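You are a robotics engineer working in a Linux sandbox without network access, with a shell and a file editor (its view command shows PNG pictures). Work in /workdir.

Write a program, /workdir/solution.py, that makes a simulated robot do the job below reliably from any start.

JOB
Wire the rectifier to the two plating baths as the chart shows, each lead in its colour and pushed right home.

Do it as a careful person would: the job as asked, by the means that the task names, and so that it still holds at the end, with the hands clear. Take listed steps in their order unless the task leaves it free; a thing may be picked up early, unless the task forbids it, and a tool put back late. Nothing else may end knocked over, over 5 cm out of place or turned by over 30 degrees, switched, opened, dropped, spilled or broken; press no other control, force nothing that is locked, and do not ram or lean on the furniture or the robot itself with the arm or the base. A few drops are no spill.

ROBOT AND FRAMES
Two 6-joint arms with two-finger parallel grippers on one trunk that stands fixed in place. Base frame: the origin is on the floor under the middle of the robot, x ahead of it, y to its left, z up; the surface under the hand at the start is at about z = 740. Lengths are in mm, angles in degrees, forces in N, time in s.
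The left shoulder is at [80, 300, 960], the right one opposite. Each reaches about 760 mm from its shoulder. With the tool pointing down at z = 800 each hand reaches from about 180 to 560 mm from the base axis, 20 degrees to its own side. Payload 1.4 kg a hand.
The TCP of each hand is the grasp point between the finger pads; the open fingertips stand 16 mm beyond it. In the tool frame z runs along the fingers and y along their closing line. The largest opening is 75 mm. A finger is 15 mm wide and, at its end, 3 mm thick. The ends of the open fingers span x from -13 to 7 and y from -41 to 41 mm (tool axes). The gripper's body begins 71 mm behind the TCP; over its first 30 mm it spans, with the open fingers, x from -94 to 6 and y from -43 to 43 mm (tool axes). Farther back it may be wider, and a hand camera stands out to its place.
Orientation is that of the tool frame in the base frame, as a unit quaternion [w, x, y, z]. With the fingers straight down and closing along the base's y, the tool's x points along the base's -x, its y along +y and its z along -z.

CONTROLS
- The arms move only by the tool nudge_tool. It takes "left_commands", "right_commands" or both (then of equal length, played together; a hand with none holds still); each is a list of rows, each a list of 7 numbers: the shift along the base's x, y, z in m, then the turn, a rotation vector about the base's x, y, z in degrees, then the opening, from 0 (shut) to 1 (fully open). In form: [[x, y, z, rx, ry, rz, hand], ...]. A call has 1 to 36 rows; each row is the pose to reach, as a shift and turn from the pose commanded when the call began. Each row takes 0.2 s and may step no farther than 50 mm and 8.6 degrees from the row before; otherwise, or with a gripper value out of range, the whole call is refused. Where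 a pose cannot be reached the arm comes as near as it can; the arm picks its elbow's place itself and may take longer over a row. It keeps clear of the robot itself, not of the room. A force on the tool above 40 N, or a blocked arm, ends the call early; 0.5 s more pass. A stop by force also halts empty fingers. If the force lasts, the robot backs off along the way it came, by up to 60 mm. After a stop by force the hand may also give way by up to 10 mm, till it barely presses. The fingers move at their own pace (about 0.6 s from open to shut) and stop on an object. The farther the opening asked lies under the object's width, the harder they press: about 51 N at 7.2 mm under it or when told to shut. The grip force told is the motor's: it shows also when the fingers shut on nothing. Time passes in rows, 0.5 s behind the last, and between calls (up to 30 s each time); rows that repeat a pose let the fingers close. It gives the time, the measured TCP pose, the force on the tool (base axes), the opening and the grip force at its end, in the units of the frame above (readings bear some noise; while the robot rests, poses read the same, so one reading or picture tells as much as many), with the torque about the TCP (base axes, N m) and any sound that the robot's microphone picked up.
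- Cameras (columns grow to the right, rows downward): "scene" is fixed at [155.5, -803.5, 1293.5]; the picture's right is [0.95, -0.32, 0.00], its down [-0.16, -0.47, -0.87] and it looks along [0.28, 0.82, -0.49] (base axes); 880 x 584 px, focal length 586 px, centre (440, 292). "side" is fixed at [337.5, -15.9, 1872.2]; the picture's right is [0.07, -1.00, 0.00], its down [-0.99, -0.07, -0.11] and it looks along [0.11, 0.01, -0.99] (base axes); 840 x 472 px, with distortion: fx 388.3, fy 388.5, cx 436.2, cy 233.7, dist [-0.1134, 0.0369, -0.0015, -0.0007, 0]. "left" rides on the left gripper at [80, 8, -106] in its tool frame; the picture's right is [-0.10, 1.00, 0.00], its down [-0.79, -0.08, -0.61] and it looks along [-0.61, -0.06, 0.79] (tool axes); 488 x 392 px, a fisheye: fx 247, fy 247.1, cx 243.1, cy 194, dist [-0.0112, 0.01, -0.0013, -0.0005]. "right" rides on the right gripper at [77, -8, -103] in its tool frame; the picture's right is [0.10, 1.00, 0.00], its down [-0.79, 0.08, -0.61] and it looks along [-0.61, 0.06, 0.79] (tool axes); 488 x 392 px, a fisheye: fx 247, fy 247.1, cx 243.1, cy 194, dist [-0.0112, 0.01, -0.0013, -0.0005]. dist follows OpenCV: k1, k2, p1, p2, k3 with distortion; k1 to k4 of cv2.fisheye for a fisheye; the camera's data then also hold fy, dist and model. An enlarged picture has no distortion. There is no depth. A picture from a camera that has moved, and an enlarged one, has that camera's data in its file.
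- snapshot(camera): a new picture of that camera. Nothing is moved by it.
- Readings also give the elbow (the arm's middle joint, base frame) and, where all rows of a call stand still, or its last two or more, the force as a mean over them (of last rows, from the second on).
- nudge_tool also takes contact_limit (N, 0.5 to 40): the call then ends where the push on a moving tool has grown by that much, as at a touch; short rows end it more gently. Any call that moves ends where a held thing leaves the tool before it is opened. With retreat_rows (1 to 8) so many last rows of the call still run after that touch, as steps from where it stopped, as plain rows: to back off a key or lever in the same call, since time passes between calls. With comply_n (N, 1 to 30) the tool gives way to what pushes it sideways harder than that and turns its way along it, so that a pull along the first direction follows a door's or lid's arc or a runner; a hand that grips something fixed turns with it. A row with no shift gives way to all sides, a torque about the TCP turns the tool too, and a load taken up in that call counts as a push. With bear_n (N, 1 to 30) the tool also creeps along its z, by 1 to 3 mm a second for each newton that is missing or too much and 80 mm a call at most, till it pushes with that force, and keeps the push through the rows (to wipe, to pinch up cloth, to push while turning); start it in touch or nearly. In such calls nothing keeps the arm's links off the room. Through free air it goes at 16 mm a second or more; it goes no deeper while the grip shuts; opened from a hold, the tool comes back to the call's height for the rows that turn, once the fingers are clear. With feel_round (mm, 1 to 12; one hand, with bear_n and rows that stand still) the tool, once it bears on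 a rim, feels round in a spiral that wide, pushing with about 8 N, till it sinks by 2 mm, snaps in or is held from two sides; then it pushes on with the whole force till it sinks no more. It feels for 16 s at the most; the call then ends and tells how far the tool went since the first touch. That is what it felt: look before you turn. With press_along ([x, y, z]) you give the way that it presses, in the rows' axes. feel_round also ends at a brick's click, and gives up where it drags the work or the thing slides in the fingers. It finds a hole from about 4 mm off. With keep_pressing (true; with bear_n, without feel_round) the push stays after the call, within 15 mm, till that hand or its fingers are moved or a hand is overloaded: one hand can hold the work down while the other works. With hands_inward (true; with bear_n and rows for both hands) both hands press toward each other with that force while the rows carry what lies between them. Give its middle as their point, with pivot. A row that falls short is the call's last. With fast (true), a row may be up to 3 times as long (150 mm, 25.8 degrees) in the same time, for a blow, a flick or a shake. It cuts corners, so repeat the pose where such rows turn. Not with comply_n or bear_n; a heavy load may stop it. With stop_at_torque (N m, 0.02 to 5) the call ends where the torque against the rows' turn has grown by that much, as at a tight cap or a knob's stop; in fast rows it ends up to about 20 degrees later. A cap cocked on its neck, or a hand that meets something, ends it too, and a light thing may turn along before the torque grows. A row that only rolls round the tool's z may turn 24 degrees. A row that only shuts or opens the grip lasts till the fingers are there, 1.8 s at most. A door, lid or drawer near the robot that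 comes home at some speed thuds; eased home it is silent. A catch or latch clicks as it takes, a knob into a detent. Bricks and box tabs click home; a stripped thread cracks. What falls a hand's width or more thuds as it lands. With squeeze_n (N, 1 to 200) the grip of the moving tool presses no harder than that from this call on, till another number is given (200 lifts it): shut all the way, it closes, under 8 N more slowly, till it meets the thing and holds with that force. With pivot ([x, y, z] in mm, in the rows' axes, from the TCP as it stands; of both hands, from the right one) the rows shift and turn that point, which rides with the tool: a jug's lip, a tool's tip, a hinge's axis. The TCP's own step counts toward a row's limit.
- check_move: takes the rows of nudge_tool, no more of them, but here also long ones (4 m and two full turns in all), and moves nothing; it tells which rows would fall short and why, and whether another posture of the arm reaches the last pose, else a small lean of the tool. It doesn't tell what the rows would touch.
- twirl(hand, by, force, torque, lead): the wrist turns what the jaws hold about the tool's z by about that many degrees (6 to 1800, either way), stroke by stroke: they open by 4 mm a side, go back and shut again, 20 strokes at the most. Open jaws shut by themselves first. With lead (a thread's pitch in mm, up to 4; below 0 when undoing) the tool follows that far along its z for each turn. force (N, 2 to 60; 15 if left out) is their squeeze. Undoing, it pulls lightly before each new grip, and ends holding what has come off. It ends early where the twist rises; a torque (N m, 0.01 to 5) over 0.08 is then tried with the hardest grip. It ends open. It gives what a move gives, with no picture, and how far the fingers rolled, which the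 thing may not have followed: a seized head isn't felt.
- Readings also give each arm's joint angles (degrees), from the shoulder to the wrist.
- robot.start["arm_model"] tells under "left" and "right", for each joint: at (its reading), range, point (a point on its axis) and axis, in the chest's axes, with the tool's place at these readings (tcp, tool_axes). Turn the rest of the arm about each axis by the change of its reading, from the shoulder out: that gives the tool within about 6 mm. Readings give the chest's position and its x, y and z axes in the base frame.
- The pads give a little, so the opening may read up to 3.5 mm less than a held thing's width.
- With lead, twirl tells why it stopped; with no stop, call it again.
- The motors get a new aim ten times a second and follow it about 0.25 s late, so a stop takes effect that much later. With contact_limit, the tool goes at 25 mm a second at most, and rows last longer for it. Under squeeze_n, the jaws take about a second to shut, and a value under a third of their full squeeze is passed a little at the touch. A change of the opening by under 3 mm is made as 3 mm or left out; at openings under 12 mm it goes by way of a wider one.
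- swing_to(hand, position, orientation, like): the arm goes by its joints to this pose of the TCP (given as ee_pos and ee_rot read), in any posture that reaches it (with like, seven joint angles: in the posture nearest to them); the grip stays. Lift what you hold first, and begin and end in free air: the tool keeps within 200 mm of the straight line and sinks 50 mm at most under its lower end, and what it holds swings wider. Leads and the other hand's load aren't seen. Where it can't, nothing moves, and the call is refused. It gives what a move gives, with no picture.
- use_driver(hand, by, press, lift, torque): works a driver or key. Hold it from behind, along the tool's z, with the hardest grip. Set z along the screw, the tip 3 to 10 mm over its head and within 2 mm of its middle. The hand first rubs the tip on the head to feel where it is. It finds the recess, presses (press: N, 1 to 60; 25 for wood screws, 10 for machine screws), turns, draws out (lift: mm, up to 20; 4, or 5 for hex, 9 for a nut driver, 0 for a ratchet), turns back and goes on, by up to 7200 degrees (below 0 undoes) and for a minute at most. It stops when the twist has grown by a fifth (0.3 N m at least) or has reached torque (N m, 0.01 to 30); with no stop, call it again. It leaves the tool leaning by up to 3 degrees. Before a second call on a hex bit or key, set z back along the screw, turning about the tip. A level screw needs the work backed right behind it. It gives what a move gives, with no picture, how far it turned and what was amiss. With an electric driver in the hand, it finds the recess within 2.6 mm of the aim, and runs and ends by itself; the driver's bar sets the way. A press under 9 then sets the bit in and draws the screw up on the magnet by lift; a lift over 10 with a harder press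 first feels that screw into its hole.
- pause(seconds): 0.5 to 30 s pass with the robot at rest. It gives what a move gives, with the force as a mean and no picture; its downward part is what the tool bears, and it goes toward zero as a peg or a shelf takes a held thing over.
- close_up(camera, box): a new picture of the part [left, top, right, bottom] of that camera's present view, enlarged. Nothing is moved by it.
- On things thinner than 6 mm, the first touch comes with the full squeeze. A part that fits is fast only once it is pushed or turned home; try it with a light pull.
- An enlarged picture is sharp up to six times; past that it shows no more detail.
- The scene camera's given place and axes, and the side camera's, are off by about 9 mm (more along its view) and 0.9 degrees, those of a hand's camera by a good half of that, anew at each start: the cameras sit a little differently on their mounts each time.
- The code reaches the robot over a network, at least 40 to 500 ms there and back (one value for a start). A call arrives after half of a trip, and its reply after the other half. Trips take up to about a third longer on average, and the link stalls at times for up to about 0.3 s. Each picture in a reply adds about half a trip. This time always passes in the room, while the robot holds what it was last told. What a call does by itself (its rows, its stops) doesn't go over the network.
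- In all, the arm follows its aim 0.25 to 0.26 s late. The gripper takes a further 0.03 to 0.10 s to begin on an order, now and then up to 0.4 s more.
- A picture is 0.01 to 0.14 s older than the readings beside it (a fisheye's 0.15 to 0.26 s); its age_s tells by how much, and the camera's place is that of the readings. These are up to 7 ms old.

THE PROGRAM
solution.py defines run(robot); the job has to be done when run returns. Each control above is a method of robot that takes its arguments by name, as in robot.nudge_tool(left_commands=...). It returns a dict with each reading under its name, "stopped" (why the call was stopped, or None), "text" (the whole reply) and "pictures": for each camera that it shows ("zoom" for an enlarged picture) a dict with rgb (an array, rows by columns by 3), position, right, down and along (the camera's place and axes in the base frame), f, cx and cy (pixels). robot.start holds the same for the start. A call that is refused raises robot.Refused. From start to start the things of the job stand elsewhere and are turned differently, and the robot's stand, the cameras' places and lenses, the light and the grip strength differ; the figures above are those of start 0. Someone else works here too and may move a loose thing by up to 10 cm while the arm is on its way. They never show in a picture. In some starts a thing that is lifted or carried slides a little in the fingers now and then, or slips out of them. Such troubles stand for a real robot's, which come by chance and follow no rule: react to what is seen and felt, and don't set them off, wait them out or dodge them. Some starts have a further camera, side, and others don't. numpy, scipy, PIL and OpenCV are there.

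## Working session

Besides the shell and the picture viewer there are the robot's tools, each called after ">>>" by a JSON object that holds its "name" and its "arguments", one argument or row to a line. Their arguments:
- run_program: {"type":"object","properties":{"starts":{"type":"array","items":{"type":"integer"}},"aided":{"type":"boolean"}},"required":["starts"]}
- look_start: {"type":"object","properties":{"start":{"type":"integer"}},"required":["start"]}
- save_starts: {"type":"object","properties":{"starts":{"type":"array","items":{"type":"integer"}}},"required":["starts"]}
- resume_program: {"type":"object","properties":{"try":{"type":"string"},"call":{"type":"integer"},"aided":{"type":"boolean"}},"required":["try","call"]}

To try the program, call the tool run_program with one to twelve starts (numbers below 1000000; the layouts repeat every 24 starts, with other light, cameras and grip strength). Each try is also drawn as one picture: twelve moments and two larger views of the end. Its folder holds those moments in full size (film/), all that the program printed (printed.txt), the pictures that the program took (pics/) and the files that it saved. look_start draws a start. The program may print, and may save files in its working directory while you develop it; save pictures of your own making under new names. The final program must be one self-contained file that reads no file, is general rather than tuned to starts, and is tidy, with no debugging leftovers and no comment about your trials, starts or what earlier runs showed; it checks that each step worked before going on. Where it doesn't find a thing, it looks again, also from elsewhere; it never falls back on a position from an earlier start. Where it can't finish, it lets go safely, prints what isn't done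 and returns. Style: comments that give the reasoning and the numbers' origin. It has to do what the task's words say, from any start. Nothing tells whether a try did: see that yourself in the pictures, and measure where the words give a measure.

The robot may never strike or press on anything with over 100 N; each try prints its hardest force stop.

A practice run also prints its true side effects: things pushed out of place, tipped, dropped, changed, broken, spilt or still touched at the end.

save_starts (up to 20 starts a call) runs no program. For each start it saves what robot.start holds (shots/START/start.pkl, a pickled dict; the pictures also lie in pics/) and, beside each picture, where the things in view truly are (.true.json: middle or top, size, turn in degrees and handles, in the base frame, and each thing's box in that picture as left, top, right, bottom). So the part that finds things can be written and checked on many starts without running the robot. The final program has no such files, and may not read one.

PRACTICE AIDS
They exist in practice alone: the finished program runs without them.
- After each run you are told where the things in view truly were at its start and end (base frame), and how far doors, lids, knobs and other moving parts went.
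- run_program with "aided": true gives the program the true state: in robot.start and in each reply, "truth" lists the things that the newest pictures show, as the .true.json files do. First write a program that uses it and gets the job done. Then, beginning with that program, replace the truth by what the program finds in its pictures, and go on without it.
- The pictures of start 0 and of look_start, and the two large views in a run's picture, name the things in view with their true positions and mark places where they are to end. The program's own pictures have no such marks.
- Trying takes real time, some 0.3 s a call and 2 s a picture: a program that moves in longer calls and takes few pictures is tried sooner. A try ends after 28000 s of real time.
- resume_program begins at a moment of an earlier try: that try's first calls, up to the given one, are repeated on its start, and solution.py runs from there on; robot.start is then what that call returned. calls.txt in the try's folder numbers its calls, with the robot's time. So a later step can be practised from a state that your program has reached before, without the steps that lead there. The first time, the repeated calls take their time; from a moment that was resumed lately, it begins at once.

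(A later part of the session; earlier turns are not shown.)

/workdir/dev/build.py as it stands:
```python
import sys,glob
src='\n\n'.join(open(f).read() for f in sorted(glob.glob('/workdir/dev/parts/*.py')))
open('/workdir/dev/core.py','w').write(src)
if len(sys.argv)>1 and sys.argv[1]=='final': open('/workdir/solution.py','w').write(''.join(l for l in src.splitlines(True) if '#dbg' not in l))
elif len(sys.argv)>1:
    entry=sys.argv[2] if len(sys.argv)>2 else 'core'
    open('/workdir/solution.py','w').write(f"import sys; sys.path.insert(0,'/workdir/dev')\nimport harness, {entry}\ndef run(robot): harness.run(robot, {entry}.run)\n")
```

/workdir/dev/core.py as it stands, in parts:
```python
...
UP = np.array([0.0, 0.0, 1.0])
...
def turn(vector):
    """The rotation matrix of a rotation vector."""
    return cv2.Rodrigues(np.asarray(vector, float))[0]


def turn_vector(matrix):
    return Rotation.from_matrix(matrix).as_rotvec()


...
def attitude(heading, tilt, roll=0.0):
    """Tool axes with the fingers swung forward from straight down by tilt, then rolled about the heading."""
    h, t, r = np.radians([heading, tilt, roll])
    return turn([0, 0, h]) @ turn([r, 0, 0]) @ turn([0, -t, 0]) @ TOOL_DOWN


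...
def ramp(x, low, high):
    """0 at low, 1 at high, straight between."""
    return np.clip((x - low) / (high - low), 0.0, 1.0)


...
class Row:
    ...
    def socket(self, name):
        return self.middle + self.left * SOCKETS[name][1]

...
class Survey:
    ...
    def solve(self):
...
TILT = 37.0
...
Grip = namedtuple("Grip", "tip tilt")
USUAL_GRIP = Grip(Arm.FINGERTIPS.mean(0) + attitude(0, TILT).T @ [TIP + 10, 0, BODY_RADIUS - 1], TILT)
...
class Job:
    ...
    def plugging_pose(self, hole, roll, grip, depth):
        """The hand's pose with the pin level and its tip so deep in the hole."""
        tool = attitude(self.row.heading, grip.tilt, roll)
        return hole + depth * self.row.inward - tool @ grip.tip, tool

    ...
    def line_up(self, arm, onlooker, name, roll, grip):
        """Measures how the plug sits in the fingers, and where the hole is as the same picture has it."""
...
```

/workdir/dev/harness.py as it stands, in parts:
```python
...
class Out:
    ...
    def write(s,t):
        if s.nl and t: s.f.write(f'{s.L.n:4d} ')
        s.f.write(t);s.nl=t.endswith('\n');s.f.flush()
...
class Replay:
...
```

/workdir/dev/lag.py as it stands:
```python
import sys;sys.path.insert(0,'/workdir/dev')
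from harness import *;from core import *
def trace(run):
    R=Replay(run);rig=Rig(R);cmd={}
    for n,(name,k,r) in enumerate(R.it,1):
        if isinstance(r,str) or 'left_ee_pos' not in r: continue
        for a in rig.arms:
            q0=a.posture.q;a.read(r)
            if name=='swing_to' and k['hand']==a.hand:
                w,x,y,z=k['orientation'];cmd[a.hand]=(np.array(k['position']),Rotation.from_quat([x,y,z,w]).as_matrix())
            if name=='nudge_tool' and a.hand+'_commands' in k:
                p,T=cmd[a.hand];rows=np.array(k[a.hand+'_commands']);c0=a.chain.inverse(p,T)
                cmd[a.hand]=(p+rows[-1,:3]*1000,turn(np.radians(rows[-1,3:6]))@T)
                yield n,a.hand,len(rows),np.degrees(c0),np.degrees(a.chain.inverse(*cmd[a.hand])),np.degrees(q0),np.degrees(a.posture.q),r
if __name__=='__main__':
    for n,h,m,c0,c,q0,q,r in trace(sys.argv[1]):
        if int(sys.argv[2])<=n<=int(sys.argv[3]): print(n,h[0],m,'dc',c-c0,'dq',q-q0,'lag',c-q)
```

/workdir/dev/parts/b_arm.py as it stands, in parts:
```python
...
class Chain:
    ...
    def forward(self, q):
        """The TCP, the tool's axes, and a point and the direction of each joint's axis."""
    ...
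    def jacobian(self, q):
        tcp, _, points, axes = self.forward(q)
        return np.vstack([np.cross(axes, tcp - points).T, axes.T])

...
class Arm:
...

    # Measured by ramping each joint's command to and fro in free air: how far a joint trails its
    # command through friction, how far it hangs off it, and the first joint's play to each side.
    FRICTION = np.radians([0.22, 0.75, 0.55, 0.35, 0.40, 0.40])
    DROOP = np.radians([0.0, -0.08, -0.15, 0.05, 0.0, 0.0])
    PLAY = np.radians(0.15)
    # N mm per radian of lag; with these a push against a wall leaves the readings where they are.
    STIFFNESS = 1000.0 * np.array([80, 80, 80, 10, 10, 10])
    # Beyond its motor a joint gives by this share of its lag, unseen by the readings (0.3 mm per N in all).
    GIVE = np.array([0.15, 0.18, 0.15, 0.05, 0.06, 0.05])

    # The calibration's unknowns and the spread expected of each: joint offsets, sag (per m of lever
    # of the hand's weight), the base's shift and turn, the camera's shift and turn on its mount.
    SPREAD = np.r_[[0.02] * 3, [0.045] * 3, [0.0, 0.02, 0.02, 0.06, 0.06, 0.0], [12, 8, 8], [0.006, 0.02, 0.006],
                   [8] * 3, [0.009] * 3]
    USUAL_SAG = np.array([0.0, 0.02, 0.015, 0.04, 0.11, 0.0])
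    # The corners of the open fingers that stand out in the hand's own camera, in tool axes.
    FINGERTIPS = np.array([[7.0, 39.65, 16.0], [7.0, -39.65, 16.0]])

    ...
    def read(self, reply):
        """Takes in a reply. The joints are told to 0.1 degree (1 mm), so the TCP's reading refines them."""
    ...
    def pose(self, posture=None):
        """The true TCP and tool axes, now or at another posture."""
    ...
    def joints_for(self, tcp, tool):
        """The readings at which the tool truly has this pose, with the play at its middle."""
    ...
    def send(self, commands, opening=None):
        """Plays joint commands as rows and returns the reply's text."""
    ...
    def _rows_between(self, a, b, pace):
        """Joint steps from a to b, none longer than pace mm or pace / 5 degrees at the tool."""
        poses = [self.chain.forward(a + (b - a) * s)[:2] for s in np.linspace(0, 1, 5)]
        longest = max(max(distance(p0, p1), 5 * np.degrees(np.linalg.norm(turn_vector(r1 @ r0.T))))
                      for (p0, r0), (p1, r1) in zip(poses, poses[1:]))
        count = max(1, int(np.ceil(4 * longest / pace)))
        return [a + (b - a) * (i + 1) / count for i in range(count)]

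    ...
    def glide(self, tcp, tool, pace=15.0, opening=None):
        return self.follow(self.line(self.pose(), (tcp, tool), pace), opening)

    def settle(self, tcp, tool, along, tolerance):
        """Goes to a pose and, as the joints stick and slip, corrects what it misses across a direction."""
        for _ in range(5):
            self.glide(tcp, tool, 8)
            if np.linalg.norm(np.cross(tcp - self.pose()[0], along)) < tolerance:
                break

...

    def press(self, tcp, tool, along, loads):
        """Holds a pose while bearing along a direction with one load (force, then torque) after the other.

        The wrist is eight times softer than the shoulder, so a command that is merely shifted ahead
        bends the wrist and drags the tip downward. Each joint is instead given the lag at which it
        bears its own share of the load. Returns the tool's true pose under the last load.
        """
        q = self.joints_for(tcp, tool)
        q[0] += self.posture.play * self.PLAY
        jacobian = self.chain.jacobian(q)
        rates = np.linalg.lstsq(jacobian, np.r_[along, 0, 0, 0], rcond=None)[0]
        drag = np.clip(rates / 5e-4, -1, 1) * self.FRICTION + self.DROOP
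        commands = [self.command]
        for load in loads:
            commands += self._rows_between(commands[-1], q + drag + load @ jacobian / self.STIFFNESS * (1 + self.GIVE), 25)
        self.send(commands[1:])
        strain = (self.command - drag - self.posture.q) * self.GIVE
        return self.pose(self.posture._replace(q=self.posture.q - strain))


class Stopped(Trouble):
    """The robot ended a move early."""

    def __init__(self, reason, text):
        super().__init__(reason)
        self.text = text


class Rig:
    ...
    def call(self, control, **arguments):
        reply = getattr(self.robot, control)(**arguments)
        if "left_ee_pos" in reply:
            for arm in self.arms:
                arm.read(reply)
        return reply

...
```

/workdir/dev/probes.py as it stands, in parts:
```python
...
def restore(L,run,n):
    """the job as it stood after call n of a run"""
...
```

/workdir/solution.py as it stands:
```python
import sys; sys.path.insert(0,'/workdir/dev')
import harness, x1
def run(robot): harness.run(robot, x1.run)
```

```bash
cd /workdir && cat > dev/pushes.py <<'E'
import sys;sys.path.insert(0,'/workdir/dev')
from lag import *
run=sys.argv[1];R=Replay(run);rig=Rig(R);first=None
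for n,h,m,c0,c,q0,q,r in trace(run):
    if int(sys.argv[2])<=n<=int(sys.argv[3]):
        a=rig.arms[h=='right'];p,T=a.chain.forward(np.radians(q))[:2];first=first or(p,T);J=a.chain.jacobian(np.radians(q))
        W=np.linalg.solve(J.T,np.radians(c-q)*a.STIFFNESS)
        print(n,'pos',(p-first[0]).round(1),'rot',np.degrees(turn_vector(T@first[1].T)).round(1),'Fread',r[h+'_wrist_force'],r[h+'_wrist_torque'],'lagF',(-W[:3]).round(1),(-W[3:]/1000),r.get('heard',''))
E
python3 dev/pushes.py runs/012_start17 84 94; echo; python3 dev/pushes.py runs/012_start4 88 98; echo;  python3 dev/pushes.py runs/012_start4 158 172
```

```text
84 pos [0. 0. 0.] rot [0. 0. 0.] Fread [-1.1, 0.2, 1.0] [0.01, 0.04, -0.06] lagF [-1.3 -1.1 -0.5] [ 0.13 -0.27  0.1 ] 
85 pos [ 5.2 -0.7  3. ] rot [-0.2 -0.8 -0.1] Fread [-4.7, -0.6, 1.0] [0.03, -0.1, 0.04] lagF [-5.7 -0.3  2.7] [ 0.05 -0.76  0.08] 
86 pos [ 8.1  0.1 -1. ] rot [-0.1 -0.3  0.1] Fread [-9.8, -0.4, 0.4] [0.03, -0.06, 0.03] lagF [-8.3  0.   0.5] [-0.03 -1.31  0.06] 
87 pos [11.7 -0.1 -1. ] rot [-0.1 -0.6  0.1] Fread [-7.3, -0.5, -0.8] [0.01, 0.06, -0.05] lagF [-11.2  -0.2  -0. ] [ 0.01 -1.64  0.1 ] 
88 pos [16.4  0.1 -0.5] rot [-0.1 -0.9  0.2] Fread [-8.5, 0.5, -1.8] [-0.05, 0.09, -0.06] lagF [-12.8  -0.   -0.2] [-0.03 -1.6   0.08] 
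89 pos [19.6 -0.   0.1] rot [-0.1 -0.8  0.2] Fread [-7.9, -0.7, -1.4] [0.04, 0.14, 0.03] lagF [-17.7  -0.1   0.6] [-0.02 -2.11  0.12] 
90 pos [21.4  0.3  0.5] rot [ 0.  -0.6  0.1] Fread [-15.2, -1.1, 0.1] [-0.04, -0.02, 0.03] lagF [-21.9   0.    1.4] [-0.02 -2.45  0.1 ] 
91 pos [23.   0.2  1. ] rot [ 0.  -0.8  0.1] Fread [-17.5, 0.2, -2.8] [-0.03, 0.15, 0.07] lagF [-21.8  -0.2   1.2] [ 0.01 -2.02  0.1 ] 
92 pos [24.9  0.3  1.3] rot [-0.1 -0.9  0.1] Fread [-15.2, -1.3, -3.0] [-0.01, 0.36, 0.03] lagF [-20.4   0.    0.8] [-0.04 -1.32  0.05] 
93 pos [27.   0.4  1.5] rot [-0.1 -1.3  0.2] Fread [-14.2, -0.8, -0.7] [0.06, 0.44, 0.07] lagF [-21.2  -0.2   0. ] [-0.01 -1.22  0.09] snap
94 pos [22.7 -1.5 -1.3] rot [-0.  -0.2 -0.1] Fread [-4.7, 0.7, -0.8] [-0.05, 0.03, -0.05] lagF [ 0.3 -1.1 -1.4] [ 0.17 -0.11  0.09] 

88 pos [0. 0. 0.] rot [0. 0. 0.] Fread [-3.7, -0.2, 0.0] [0.01, 0.04, 0.07] lagF [-2.5  0.4 -2.5] [-0.1  -0.78 -0.06] 
89 pos [2.1 0.2 0.4] rot [-0.  -0.1  0.1] Fread [-6.0, 1.3, 0.6] [0.0, -0.03, 0.07] lagF [-9.2  3.   1.9] [-0.61 -1.64 -0.28] 
90 pos [ 6.5  2.2 -0. ] rot [ 0.2 -0.2  0.5] Fread [-5.8, 1.3, 0.3] [-0.04, -0.01, 0.06] lagF [-7.5  2.5  0.9] [-0.45 -1.11 -0.2 ] 
91 pos [8.4 3.  0.8] rot [0.3 0.1 0.3] Fread [-6.1, 0.1, 1.6] [0.04, 0.19, 0.11] lagF [-13.    4.1   2.8] [-0.74 -1.58 -0.37] 
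92 pos [11.6  3.3  0.8] rot [ 0.2 -0.1  0.5] Fread [-9.8, 1.9, 0.4] [0.05, 0.15, 0.0] lagF [-14.    4.1   2. ] [-0.75 -1.5  -0.37] 
93 pos [15.3  3.7  1.2] rot [ 0.3 -0.2  0.6] Fread [-16.2, 3.2, 1.6] [-0.1, 0.0, 0.13] lagF [-15.4   3.9   2.1] [-0.69 -1.36 -0.32] 
94 pos [17.3  3.6  1.9] rot [0.5 0.1 0.7] Fread [-17.1, 3.5, 1.8] [-0.07, 0.04, 0.01] lagF [-18.7   3.2   3.4] [-0.55 -1.36 -0.2 ] 
95 pos [18.9  4.1  2.3] rot [ 0.6 -0.   0.6] Fread [-19.4, 2.5, 1.5] [-0.02, 0.04, 0.07] lagF [-22.2   4.2   3.7] [-0.72 -1.69 -0.33] 
96 pos [21.6  4.5  2.3] rot [ 0.5 -0.2  0.8] Fread [-17.8, 2.1, 2.8] [0.07, 0.25, 0.11] lagF [-23.6   4.4   3.1] [-0.76 -1.67 -0.36] 
97 pos [23.5  4.8  2.9] rot [ 0.3 -0.3  0.9] Fread [-20.6, 3.3, 0.2] [0.03, 0.28, 0.13] lagF [-24.5   4.5   3. ] [-0.78 -1.45 -0.36] snap
98 pos [19.   0.7  0.6] rot [0.2 0.6 0.2] Fread [-0.1, 0.1, -0.4] [-0.04, -0.06, 0.0] lagF [ 2.4 -1.   0.9] [0.2  0.8  0.15] 

158 pos [0. 0. 0.] rot [0. 0. 0.] Fread [0.0, 1.4, 0.3] [0.02, 0.04, -0.05] lagF [-6.2 -1.   2.8] [ 0.27 -0.97  0.08] 
159 pos [ 3.9 -0.1  1.2] rot [ 0.1 -0.5 -0.1] Fread [-7.8, -2.5, 1.4] [0.04, -0.09, -0.01] lagF [-9.7 -2.   2. ] [ 0.4  -1.83  0.13] 
160 pos [ 7.2  0.2 -1. ] rot [ 0.2 -0.  -0. ] Fread [-1.5, 0.6, -1.0] [-0.03, 0.22, 0.04] lagF [-8.3 -1.1  0.6] [ 0.25 -1.31  0.05] 
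161 pos [10.5 -0.3 -0.8] rot [0.3 0.  0.1] Fread [-6.2, 1.0, -0.4] [-0.04, 0.1, -0.12] lagF [-10.5  -2.1   0.8] [ 0.45 -1.35  0.18] 
162 pos [12.  -0.5 -0.2] rot [0.2 0.3 0. ] Fread [-6.5, 1.0, -0.1] [-0.09, 0.14, -0.06] lagF [-14.3  -2.2   2.2] [ 0.45 -1.51  0.14] 
163 pos [15.3 -0.6  0.1] rot [0.4 0.2 0. ] Fread [-10.7, -1.6, -2.1] [0.05, 0.25, -0.02] lagF [-13.7  -2.    1.7] [ 0.41 -1.01  0.13] 
164 pos [18.6 -0.6 -0. ] rot [ 0.4 -0.  -0.1] Fread [-14.4, -2.8, 1.5] [0.13, 0.09, 0.04] lagF [-17.2  -2.3   1.3] [ 0.49 -1.44  0.17] 
165 pos [19.9 -0.8  0.7] rot [ 0.3  0.1 -0.1] Fread [-16.6, -1.9, -1.3] [0.06, 0.22, -0.04] lagF [-22.7  -3.1   2.5] [ 0.63 -2.05  0.22] 
166 pos [21.1 -0.9  0.9] rot [ 0.3  0.1 -0.2] Fread [-21.7, -2.1, 1.9] [0.07, -0.05, -0.06] lagF [-24.6  -3.1   2.6] [ 0.64 -2.02  0.21] 
167 pos [21.6 -0.9  1.6] rot [ 0.3  0.  -0.2] Fread [-20.0, -1.7, -0.5] [0.04, 0.08, -0.05] lagF [-26.1  -3.    2.9] [ 0.6  -1.84  0.19] 
168 pos [22.4 -0.9  1.7] rot [ 0.4 -0.1 -0.2] Fread [-20.4, -0.9, 1.4] [0.08, 0.17, -0.1] lagF [-27.6  -3.    2.6] [ 0.61 -1.79  0.2 ] 
169 pos [23.2 -1.3  1.8] rot [ 0.4 -0.2 -0.3] Fread [-24.7, -1.5, 0.4] [0.01, 0.12, -0.08] lagF [-28.6  -2.9   2.4] [ 0.58 -1.6   0.18] 
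170 pos [23.9 -1.4  2.1] rot [ 0.5 -0.3 -0.3] Fread [-24.5, -0.9, 0.6] [-0.04, 0.24, -0.07] lagF [-30.3  -3.2   2.4] [ 0.65 -1.53  0.22] 
171 pos [20.2  2.2 -0.9] rot [0.4 0.2 0.4] Fread [4.2, 1.0, -1.7] [-0.06, 0.16, 0.04] lagF [ 4.2  1.5 -1.6] [-0.21  0.77 -0.05] snap
172 pos [-1.9  3.8  2.1] rot [ 0.9 -1.9  0.3] Fread [6.2, 0.4, -3.6] [-0.03, -0.11, 0.06] lagF [ 6.9 -1.5 -6.6] [0.35 0.23 0.4 ] pop
```

```bash
cd /workdir && python3 - <<'E'
p='dev/parts/b_arm.py';s=open(p).read()
a=s.index("    def press(self");b=s.index("class Stopped")
s=s[:a]+'''    def press(self, along, steps):
        """Moves along a direction through steps of (tcp, tool, force), pushing with the force at each pose.

        The wrist is eight times softer than the shoulder, so a command that is merely shifted ahead
        bends the wrist and drags the tip downward. Each joint is instead given the lag at which it
        bears its own share of the force.
        """
        commands = [self.command]
        for tcp, tool, force in steps:
            q = self.joints_for(tcp, tool)
            q[0] += self.posture.play * self.PLAY
            jacobian = self.chain.jacobian(q)
            rates = np.linalg.lstsq(jacobian, np.r_[along, 0, 0, 0], rcond=None)[0]
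            lag = force @ jacobian[:3] / self.STIFFNESS + np.clip(rates / 5e-4, -1, 1) * self.FRICTION + self.DROOP
            commands += self._rows_between(commands[-1], q + lag, 25)
        return self.send(commands[1:])


'''+s[b:]
s=s.replace("""    # Beyond its motor a joint gives by this share of its lag, unseen by the readings (0.3 mm per N in all).
    GIVE = np.array([0.15, 0.18, 0.15, 0.05, 0.06, 0.05])
""","")
open(p,'w').write(s)
E
cat > dev/x1.py <<'E'
from core import *
import probes
def run(L):
    job=probes.restore(L,'012_start4',135);arm=job.rig.arms[1];row=job.row;hole=row.socket('gold probe');inw=row.inward
    grip=Grip(USUAL_GRIP.tip+attitude(0,TILT).T@[0,0.9,-1.0],37);F=np.array([inw,row.left,UP]);texts=[];call=job.rig.call
    def c(n,**k): r=call(n,**k);texts.append(r);return r
    job.rig.call=c
    def rel(P): return F@(P[0]+P[1]@grip.tip-hole)
    ang=[0]
    def push(c,steps,sign=1):
        S=[(*job.plugging_pose(hole+np.r_[0,c]@F,0,grip,s[0]),np.r_[s[1:],0,0][:3]@F) for s in steps];arm.press(sign*inw,S);ang[0]=np.degrees(turn_vector(arm.pose()[1]@S[0][1].T));return rel(arm.pose())
    circ=np.radians(np.arange(45,361,45))
    for (dy,dz),dt in(((0,0),0),((2.5,0),0),((0,2.5),3),((-2,-2),-3)):
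        aim=hole+dy*row.left+dz*UP;grip=grip._replace(tilt=grip.tilt+dt)
        arm.glide(*job.plugging_pose(aim,0,grip,-10),8);arm.settle(*job.plugging_pose(aim,0,grip,-3),inw,1.0);print('offset',dy,dz,'tilt err',dt,'lined',rel(arm.pose()))
        t=push([dy,dz],[(-1.5,0),(0,0),(1.5,1.5),(3,3),(5,4)]);print('  touch',t,ang[0])
        for s in(0,1.7,2.3,2.9,3.5):
            if t[0]>5: break
            t=push([dy,dz],[(t[0],2,s*np.cos(a),1.2*s*np.sin(a)) for a in circ if s]+[(t[0]+2,4),(t[0]+4,4)]);print('  sway',s,t,ang[0])
        if t[0]>5:
            c0=t[1:];f=4
            while f<23:
                d=t[0];t=push(c0,[(min(d+k,20+f/4),f) for k in(-1,1,3,5)]);print('  F',f,t,round(t[0]-.22*f,1),ang[0],texts[-1]['right_wrist_force'])
                if 'snap' in texts[-1]['text']: break
                if t[0]<d+1.5: f+=2
            push(c0,[(t[0]-f/4,0)])
            for f in range(-4,-24,-3):
                t=push(c0,[(t[0]-k,f) for k in(0,2,4)],-1);print('  pull',f,t)
                if t[0]<11: break
            push(c0,[(t[0],0)],-1)
        arm.glide(*job.plugging_pose(aim,0,grip,-14),5);print('  out',rel(arm.pose()))
        g,_=job.line_up(arm,job.rig.arms[0],'gold probe',0,grip);grip=Grip(g.tip+[0,.9,0],g.tilt)
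E
python3 dev/build.py dev x1
```

```text
(no output)
```

>>> {"name": "resume_program", "arguments": {
  "try": "012_start4",
  "call": 135,
  "aided": true
}}

```text
start 4: the program ran to its end; ended at 296 s after 87 calls; force stops 0; side effects: line yellow2 b is still touched; picture: runs/017_start4/film.png
truly, at the start (base frame, mm): red lead middle [424.0, 74.0, 742.0]; red plug middle [459.0, 324.0, 746.0], turned 75.0 degrees; red plug middle [401.0, -177.0, 746.0], turned 74.0 degrees; black lead middle [296.0, 202.0, 742.0]; black plug middle [287.0, 453.0, 746.0], turned 86.0 degrees; black plug middle [305.0, -50.0, 746.0], turned 74.0 degrees; yellow lead middle [451.0, -43.0, 742.0]; yellow plug middle [462.0, 209.0, 746.0], turned 82.0 degrees; yellow plug middle [444.0, -295.0, 746.0], turned 94.0 degrees; black lead middle [240.0, -81.0, 742.0]; black plug middle [248.0, 171.0, 746.0], turned 82.0 degrees; black plug middle [231.0, -333.0, 746.0], turned 70.0 degrees; red lead middle [363.0, -38.0, 742.0]; red plug middle [345.0, 213.0, 746.0], turned 102.0 degrees; red plug middle [381.0, -290.0, 746.0], turned 73.0 degrees
truly, at the end (base frame, mm): red lead middle [398.0, 194.0, 756.0]; red plug middle [482.0, 373.0, 746.0], turned -8.0 degrees; red plug middle [479.0, 162.0, 785.0], turned 174.0 degrees; black lead middle [296.0, 202.0, 742.0]; black plug middle [287.0, 453.0, 746.0], turned 82.0 degrees; black plug middle [305.0, -50.0, 746.0], turned 76.0 degrees; yellow lead middle [387.0, -35.0, 752.0]; yellow plug middle [463.0, 191.0, 746.0], turned -4.0 degrees; yellow plug middle [443.0, -191.0, 783.0], turned 6.0 degrees; black lead middle [240.0, -81.0, 742.0]; black plug middle [248.0, 171.0, 746.0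], turned 82.0 degrees; black plug middle [231.0, -333.0, 746.0], turned 70.0 degrees; red lead middle [363.0, -38.0, 742.0]; red plug middle [345.0, 213.0, 746.0], turned 101.0 degrees; red plug middle [381.0, -290.0, 746.0], turned 80.0 degrees
```

```bash
cd /workdir && cat $(ls -d runs/* | tail -1)/out.txt
```

```text
   4 offset 0 0 tilt err 0 lined [-3.    0.66  0.5 ]
   5   touch [ 3.29 -0.77  0.26] [ 0.   -0.01  0.17]
   6   sway 0 [ 6.43 -0.38 -0.1 ] [-0.01  0.1   0.03]
   7   F 4 [ 7.38 -0.56 -0.75] 6.5 [-0.1   0.62  0.15] [-10.2, -1.1, 2.2]
   8   F 6 [10.53 -0.62  0.09] 9.2 [ 0.02  0.34 -0.02] [-9.6, -0.2, 1.3]
   9   F 6 [13.43 -0.52 -0.19] 12.1 [0.   0.26 0.23] [-10.3, -0.6, 1.5]
  10   F 6 [14.15 -0.84 -0.3 ] 12.8 [-0.02  0.6   0.25] [-13.8, -0.9, 2.3]
  11   F 8 [15.01 -0.97 -0.12] 13.3 [-0.1   0.65  0.2 ] [-16.1, -1.4, 2.8]
  12   F 10 [15.65 -1.01  0.15] 13.4 [-0.08  0.71  0.09] [-19.8, -3.0, 3.5]
  13   F 12 [16.67 -1.38  0.53] 14.0 [-0.09  0.64  0.04] [-19.2, -0.6, 3.4]
  14   F 14 [17.55 -1.45  0.63] 14.5 [-0.16  0.69 -0.06] [-19.0, -2.3, 6.0]
  15   F 16 [18.4  -1.4   1.24] 14.9 [-0.11  0.59 -0.07] [-24.4, -2.6, 3.5]
  16   F 18 [20.57 -1.83  1.78] 16.6 [ 0.09  0.3  -0.21] [-22.1, -1.5, 0.2]
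  17    > heard: snap
  17   F 18 [23.34 -1.66  1.71] 19.4 [ 0.18 -0.27 -0.3 ] [-22.7, -1.2, 2.8]
  19   pull -4 [17.32  0.31 -1.32]
  20   pull -7 [14.73  0.73 -2.03]
  21   pull -10 [13.64  0.77 -2.56]
  22   pull -13 [10.17  0.51 -4.98]
  24    > heard: pop
  24   out [-7.93  1.41  3.93]
  26    held [-0.13  0.   -3.58] 42.0 0.77 disc [-0.   0.8  0.8] 0.83
  30 offset 2.5 0 tilt err 0 lined [-3.55  2.24 -0.07]
  31   touch [ 1.6   4.37 -1.14] [-0.03  0.51  0.6 ]
  32   sway 0 [ 1.73  4.29 -2.18] [0.21 0.93 0.68]
  33   sway 1.7 [ 1.49  3.09 -2.37] [0.13 0.84 0.58]
  34   sway 2.3 [ 1.59  2.88 -2.55] [0.14 1.04 0.57]
  35   sway 2.9 [ 1.43  4.57 -4.22] [0.56 1.1  0.81]
  36   sway 3.5 [ 2.09  6.77 -3.52] [1.05 0.91 1.15]
  37   out [-15.82   1.41  -0.21]
  39    held [ 0.07  0.   -3.98] 42.0 0.88 disc [-0.   1.6  1.2] 0.86
  45 offset 0 2.5 tilt err 3 lined [-3.34 -0.23  1.64]
  46   touch [ 3.71 -0.27  0.67] [-0.04  0.54 -0.02]
  47   sway 0 [ 6.07 -0.39  0.25] [ 0.02  0.63 -0.11]
  48   F 4 [ 7.19 -0.68 -0.02] 6.3 [-0.    0.61 -0.06] [-9.9, -1.1, 2.9]
  49   F 6 [ 8.16 -0.49  0.37] 6.8 [-0.3   0.75  0.16] [-12.7, -0.9, 7.3]
  50   F 8 [ 9.05 -0.87  0.92] 7.3 [-0.2   0.58  0.07] [-14.7, -1.3, 4.9]
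  51   F 10 [ 9.88 -1.12  0.95] 7.7 [-0.18  0.48 -0.01] [-17.1, -1.2, 5.0]
  52   F 12 [12.4  -0.86  1.73] 9.8 [ 0.04  0.22 -0.04] [-17.0, -0.4, 3.3]
  53   F 12 [13.   -1.16  1.4 ] 10.4 [0.05 0.56 0.04] [-20.7, -2.3, 5.5]
  54   F 14 [13.66 -1.38  1.8 ] 10.6 [-0.03  0.59 -0.06] [-21.2, -1.8, 3.8]
  55   F 16 [14.11 -1.49  2.05] 10.6 [ 0.02  0.5  -0.16] [-23.6, -3.0, 5.6]
  56   F 18 [14.95 -1.81  2.6 ] 11.0 [ 0.    0.55 -0.22] [-25.1, -1.5, 4.7]
  57   F 20 [15.45 -1.91  2.93] 11.0 [ 0.01  0.43 -0.26] [-28.6, -1.7, 5.1]
  58   F 22 [16.29 -2.02  3.33] 11.4 [-0.06  0.54 -0.3 ] [-29.3, -2.5, 4.5]
  60   pull -4 [ 9.96  0.57 -0.09]
  62   out [-9.71  2.48  8.41]
  64    held [ 0.29  0.   -6.66] 46.0 0.66 disc [-0.   2.   1.2] 0.83
  67 offset -2 -2 tilt err -3 lined [-2.44 -1.89 -1.44]
  68   touch [ 7.49 -0.31  0.08] [ 0.24 -0.73  0.2 ]
  69   F 4 [ 8.71 -0.4  -0.31] 7.8 [-0.24  0.49  0.16] [-10.4, -3.0, 3.3]
  70   F 6 [14.01 -0.58  0.29] 12.7 [-0.01  0.14 -0.08] [-9.2, -1.1, 0.7]
  71   F 6 [14.76 -0.72  0.16] 13.4 [-0.08  0.34 -0.07] [-13.2, -0.7, 2.8]
  72   F 8 [15.33 -0.81  0.3 ] 13.6 [-0.19  0.5  -0.11] [-15.6, -1.3, 3.2]
  73   F 10 [15.87 -0.96  0.62] 13.7 [-0.28  0.57  0.05] [-15.6, -0.2, 3.9]
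  74   F 12 [16.49 -1.32  0.81] 13.9 [-0.2   0.54  0.03] [-19.1, -1.1, 3.4]
  75   F 14 [17.34 -1.33  1.42] 14.3 [-0.19  0.38 -0.05] [-20.8, -1.9, 4.1]
  76   F 16 [18.31 -1.46  1.7 ] 14.8 [-0.14  0.35 -0.17] [-23.7, -1.7, 3.9]
  77   F 18 [18.83 -1.68  2.01] 14.9 [-0.13  0.31 -0.24] [-26.1, -1.9, 4.8]
  78   F 20 [20.16 -1.92  2.22] 15.8 [ 0.01  0.21 -0.27] [-27.1, -2.1, 4.2]
  79   F 22 [20.67 -2.1   2.59] 15.8 [-0.01  0.23 -0.34] [-30.6, -1.5, 3.7]
  81   pull -4 [13.85  0.05 -1.24]
  82   pull -7 [-7.21 -2.27 -8.95]
  84   out [-15.99  -3.51  -2.43]
  86    held [ 0.18  0.   -6.09] 45.0 0.91 disc [-0.   2.4  1.6] 0.89
  87 wall 165 cpu 4
```

```bash
cd /workdir && cat > dev/x1.py <<'E'
from core import *
import probes
def press(self,steps):
    commands=[self.command];last=getattr(self,'lastq',None);last=self.posture.q if last is None else last;drag=getattr(self,'drag',np.zeros(6))
    for tcp,tool,force in steps:
        q=self.joints_for(tcp,tool);q[0]+=self.posture.play*self.PLAY
        step=q-last;last=q
        drag=drag+ramp(np.abs(step),0,np.radians(0.15))*(np.sign(step)*self.FRICTION-drag)
        commands+=self._rows_between(commands[-1],q+drag+self.DROOP+1.06*force@self.chain.jacobian(q)[:3]/self.STIFFNESS,25)
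    self.lastq,self.drag=last,drag
    return self.send(commands[1:])
def run(L):
    job=probes.restore(L,'012_start4',135);arm=job.rig.arms[1];row=job.row;hole=row.socket('gold probe');inw=row.inward
    grip=Grip(USUAL_GRIP.tip+attitude(0,TILT).T@[0,0.9,-1.0],37);F=np.array([inw,row.left,UP]);texts=[];call=job.rig.call
    def c(n,**k): r=call(n,**k);texts.append(r);return r
    job.rig.call=c
    def rel(P): return F@(P[0]+P[1]@grip.tip-hole)
    ang=[0]
    def push(c,steps):
        S=[]
        for s in steps:
            s=np.r_[s,0,0,0][:5];m=hole+np.r_[0,c]@F;p,T=job.plugging_pose(m,0,grip,s[0]);R=turn(np.radians(s[2])*row.left);m=m+s[0]/2*inw
            S.append((m+R@(p-m),R@T,s[[1,3,4]]@F))
        press(arm,S);ang[0]=np.degrees(turn_vector(arm.pose()[1]@T.T));return rel(arm.pose())
    circ=np.radians(np.arange(45,361,45))
    for (dy,dz),dt in(((0,0),0),((0,0),3),((0,0),-3),((0,0),0),((2.5,0),0)):
        aim=hole+dy*row.left+dz*UP;grip=grip._replace(tilt=grip.tilt+dt);arm.lastq=None
        arm.glide(*job.plugging_pose(aim,0,grip,-10),8);arm.settle(*job.plugging_pose(aim,0,grip,-3),inw,1.0);print('offset',dy,dz,'tilt err',dt,'lined',rel(arm.pose()))
        t=push([dy,dz],[(-1.5,0),(0,0),(1.5,1.5),(3,3),(5,4)]);print('  touch',t,ang[0])
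        for s in(0,2,3,4,5):
            if t[0]>5: break
            t=push([dy,dz],[(t[0]-1,2,0,s*np.cos(a),1.2*s*np.sin(a)) for a in circ if s]+[(t[0]+1,4),(t[0]+3,5)]);print('  sway',s,t,ang[0])
        if t[0]>5:
            c0=t[1:];t=push(c0,[(d,6) for d in np.linspace(t[0],14,5)]);d=t[0]-1.3;print('  slide',t)
            for f in(6,9,11,13,15,17,19,21,22):
                t=push(c0,[(d+1,f,k) for k in(-1,-2,-3,-2,-1,0,1,2,3,2,1,0)]);d=t[0]-.22*f;print('  F',f,t,round(d,1),ang[0],texts[-1]['right_wrist_force'])
                if 'snap' in texts[-1]['text']: break
            push(c0,[(d-1,0)])
            for f in range(-4,-24,-3):
                t=push(c0,[(d-1,f,k) for k in(-1,-2,-1,0,1,2,1,0)]);d=t[0]-.22*f;print('  pull',f,t)
                if d<13: break
            push(c0,[(k,-3) for k in np.linspace(d,0,6)]+[(-2,0)])
        arm.glide(*job.plugging_pose(aim,0,grip,-14),5);print('  out',rel(arm.pose()))
        g,_=job.line_up(arm,job.rig.arms[0],'gold probe',0,grip);grip=Grip(g.tip+[0,.9,0],g.tilt)
E
python3 dev/build.py dev x1
```

```text
(no output)
```

>>> {"name": "resume_program", "arguments": {
  "try": "012_start4",
  "call": 135,
  "aided": true
}}

```text
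start 4: the program ran to its end; ended at 401 s after 112 calls; force stops 0; side effects: line yellow2 b is still touched; picture: runs/018_start4/film.png
truly, at the start (base frame, mm): red lead middle [424.0, 74.0, 742.0]; red plug middle [459.0, 324.0, 746.0], turned 75.0 degrees; red plug middle [401.0, -177.0, 746.0], turned 74.0 degrees; black lead middle [296.0, 202.0, 742.0]; black plug middle [287.0, 453.0, 746.0], turned 86.0 degrees; black plug middle [305.0, -50.0, 746.0], turned 74.0 degrees; yellow lead middle [451.0, -43.0, 742.0]; yellow plug middle [462.0, 209.0, 746.0], turned 82.0 degrees; yellow plug middle [444.0, -295.0, 746.0], turned 94.0 degrees; black lead middle [240.0, -81.0, 742.0]; black plug middle [248.0, 171.0, 746.0], turned 82.0 degrees; black plug middle [231.0, -333.0, 746.0], turned 70.0 degrees; red lead middle [363.0, -38.0, 742.0]; red plug middle [345.0, 213.0, 746.0], turned 102.0 degrees; red plug middle [381.0, -290.0, 746.0], turned 73.0 degrees
truly, at the end (base frame, mm): red lead middle [398.0, 194.0, 756.0]; red plug middle [482.0, 373.0, 746.0], turned -8.0 degrees; red plug middle [479.0, 162.0, 785.0], turned 174.0 degrees; black lead middle [296.0, 202.0, 742.0]; black plug middle [287.0, 453.0, 746.0], turned 82.0 degrees; black plug middle [305.0, -50.0, 746.0], turned 76.0 degrees; yellow lead middle [385.0, -33.0, 752.0]; yellow plug middle [464.0, 191.0, 746.0], turned -6.0 degrees; yellow plug middle [446.0, -185.0, 786.0], turned 0.0 degrees; black lead middle [240.0, -81.0, 742.0]; black plug middle [248.0, 171.0, 746.0], turned 82.0 degrees; black plug middle [231.0, -333.0, 746.0], turned 70.0 degrees; red lead middle [363.0, -38.0, 742.0]; red plug middle [345.0, 213.0, 746.0], turned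 66.0 degrees; red plug middle [381.0, -290.0, 746.0], turned 77.0 degrees
```

```bash
cd /workdir && cat $(ls -d runs/* | tail -1)/out.txt
```

```text
   4 offset 0 0 tilt err 0 lined [-3.2  -0.94  0.26]
   5   touch [ 5.71 -0.43  0.06] [-0.07 -0.23  0.07]
   6   slide [13.27 -0.5   0.15]
   7   F 6 [13.83 -0.7   0.61] 12.5 [ 0.24  0.13 -0.26] [-1.7, 1.0, 1.7]
   8   F 9 [15.78 -1.86  1.53] 13.8 [-0.03 -0.35 -0.53] [-3.0, 1.4, -1.1]
   9   F 11 [16.99 -1.42  1.48] 14.6 [-0.15 -0.15 -0.43] [-5.8, 0.8, 2.2]
  10   F 13 [17.91 -0.92  2.17] 15.1 [ 0.28 -0.03 -0.41] [-7.2, 1.2, -1.4]
  11   F 15 [18.81 -1.63  2.75] 15.5 [ 0.12 -0.06 -0.66] [-4.2, 3.5, -3.7]
  12    > heard: snap
  12   F 17 [23.07 -1.21  3.27] 19.3 [ 0.35 -0.78 -0.76] [-8.5, 0.4, -2.0]
  14   pull -4 [16.91  0.5  -0.9 ]
  15   pull -7 [14.76  0.41 -1.69]
  16   pull -10 [13.13  1.02 -2.61]
  17   pull -13 [ 8.38  0.64 -4.62]
  19    > heard: pop
  19   out [-9.82  0.56  2.58]
  21    held [-0.08  0.   -2.9 ] 41.0 0.82 disc [-0.   1.2  0.8] 0.84
  24 offset 0 0 tilt err 3 lined [-2.56  0.16  0.09]
  25   touch [ 6.26 -0.46  0.55] [ 0.19 -0.29 -0.13]
  26   slide [ 8.57 -0.92  0.75]
  27   F 6 [ 8.11 -0.15  0.98] 6.8 [ 0.65  0.34 -0.07] [-2.3, 0.5, -0.4]
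  28   F 9 [10.33 -0.58  2.24] 8.3 [ 0.83 -0.33 -0.34] [-4.0, 0.8, -1.8]
  29   F 11 [14.11 -0.47  3.66] 11.7 [ 0.72 -0.45 -0.4 ] [-4.0, -0.6, -0.2]
  30   F 13 [16.48 -0.85  5.06] 13.6 [ 0.72 -0.35 -0.33] [-7.8, 0.8, -0.5]
  31   F 15 [18.55 -1.63  5.46] 15.2 [ 0.26 -0.31 -0.45] [-12.0, -0.2, 3.0]
  32    > heard: snap
  32   F 17 [22.79 -1.55  6.74] 19.1 [ 0.47 -1.2  -0.71] [-10.2, 0.7, 0.2]
  34   pull -4 [17.58  0.35  2.29]
  35   pull -7 [16.1   1.21  1.79]
  36   pull -10 [13.96  1.19  0.19]
  37   pull -13 [10.02  0.49 -2.3 ]
  39    > heard: pop
  39   out [-12.03   3.11   3.92]
  41    held [-0.   -0.   -7.83] 47.0 0.74 disc [-0.   2.2  1. ] 0.84
  45    held [-0.3   0.   -8.33] 47.0 0.91 disc [-0.   2.4  1. ] 0.89
  48 offset 0 0 tilt err -3 lined [-2.95  0.85 -0.11]
  49   touch [ 4.01 -0.28  0.  ] [-0.12  0.24 -0.01]
  50   sway 0 [ 7.87 -0.35 -0.22] [-0.18  0.1  -0.24]
  51   slide [12.89 -0.72 -0.26]
  52   F 6 [14.12 -0.37 -0.37] 12.8 [ 0.01  0.15 -0.16] [-0.3, 2.5, -2.7]
  53   F 9 [16.02 -0.65 -0.19] 14.0 [ 0.21  0.14 -0.23] [-5.6, 1.0, 0.5]
  54   F 11 [16.81 -0.93  0.21] 14.4 [-0.02  0.12 -0.18] [-6.6, -0.2, -1.9]
  55   F 13 [17.63 -1.07  0.16] 14.8 [ 0.09  0.03 -0.46] [-7.3, 1.5, -1.3]
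  56   F 15 [18.93 -1.19  0.99] 15.6 [ 0.08 -0.33 -0.51] [-8.3, 2.6, -6.0]
  57   F 17 [20.52 -1.41  1.37] 16.8 [ 0.57 -0.34 -0.68] [-7.5, 0.7, -3.8]
  58    > heard: snap
  58   F 19 [23.85 -1.63  1.87] 19.7 [ 0.71 -0.67 -0.85] [-8.9, 1.4, -3.4]
  60   pull -4 [17.88  0.39 -2.98]
  61   pull -7 [16.15  0.9  -4.04]
  62   pull -10 [13.79  0.98 -5.29]
  63   pull -13 [ 8.42  0.79 -7.63]
  64    > heard: pop
  65   out [-15.28   0.75  -0.46]
  67    held [ 0.18  0.   -6.49] 45.0 0.88 disc [-0.   2.6  1.6] 0.87
  71 offset 0 0 tilt err 0 lined [-4.12  0.44 -0.68]
  72   touch [ 7.67 -0.3   0.37] [ 0.24 -0.55 -0.17]
  73   slide [14.57 -0.6   0.67]
  74   F 6 [14.42 -0.15  1.22] 13.1 [ 0.23 -0.06 -0.09] [-1.3, -0.3, 0.0]
  75   F 9 [15.84 -0.55  1.73] 13.9 [ 0.32 -0.05 -0.17] [-3.8, 0.3, -1.0]
  76   F 11 [16.91 -0.76  1.97] 14.5 [ 0.38  0.12 -0.22] [-5.4, -0.2, -0.5]
  77   F 13 [17.99 -1.07  2.64] 15.1 [ 0.42 -0.07 -0.47] [-8.0, -0.1, -1.3]
  78   F 15 [19.16 -1.16  2.95] 15.9 [ 0.19 -0.09 -0.41] [-11.3, -0.6, 0.2]
  79    > heard: snap
  79   F 17 [21.9  -1.28  3.35] 18.2 [ 0.55 -0.47 -0.48] [-9.6, 0.3, 1.2]
  81   pull -4 [16.48  0.52 -0.61]
  82   pull -7 [15.48  1.14 -1.21]
  83   pull -10 [13.19  0.95 -2.92]
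  84    > heard: pop
  84   pull -13 [-52.01 -10.75 -45.7 ]
  86   out [-15.12  -0.94  -1.1 ]
  88    held [ 0.92 -0.   -3.6 ] 41.0 0.9 disc [-0.   3.   1.8] 0.88
  92 offset 2.5 0 tilt err 0 lined [-2.74  3.43  0.09]
  93   touch [2.83 3.85 1.85] [-0.2  -0.29  0.3 ]
  94   sway 0 [3.21 3.26 1.89] [-0.06 -0.1   0.09]
  95   sway 2 [ 8.78 -0.3   0.09] [-0.34 -0.42 -0.81]
  96   slide [14.83 -0.73  0.21]
  97   F 6 [15.39 -0.54  1.15] 14.1 [ 0.    0.04 -0.14] [-1.9, 1.2, -0.8]
  98   F 9 [16.48 -0.66  1.54] 14.5 [ 0.27 -0.27 -0.36] [-3.7, 1.0, -0.1]
  99   F 11 [17.49 -0.73  2.42] 15.1 [ 0.08 -0.28 -0.24] [-5.5, 2.5, 0.3]
 100   F 13 [18.79 -0.93  2.88] 15.9 [ 0.31 -0.26 -0.41] [-7.1, 1.1, -0.7]
 101   F 15 [20.32 -1.09  3.  ] 17.0 [ 0.25 -0.44 -0.33] [-7.7, 1.1, -3.3]
 102    > heard: snap
 102   F 17 [24.06 -1.61  3.51] 20.3 [ 0.3  -0.72 -0.82] [-9.9, 0.9, 0.7]
 104   pull -4 [18.52  0.2  -0.68]
 105   pull -7 [16.59  0.97 -1.94]
 106   pull -10 [14.56  1.12 -2.44]
 107   pull -13 [ 9.05  0.5  -5.13]
 109    > heard: pop
 109   out [-10.11   3.76   4.41]
 111    held [ 0.25 -0.   -4.92] 44.0 0.76 disc [-0.   2.4  1.8] 0.85
 112 wall 376 cpu 6
```

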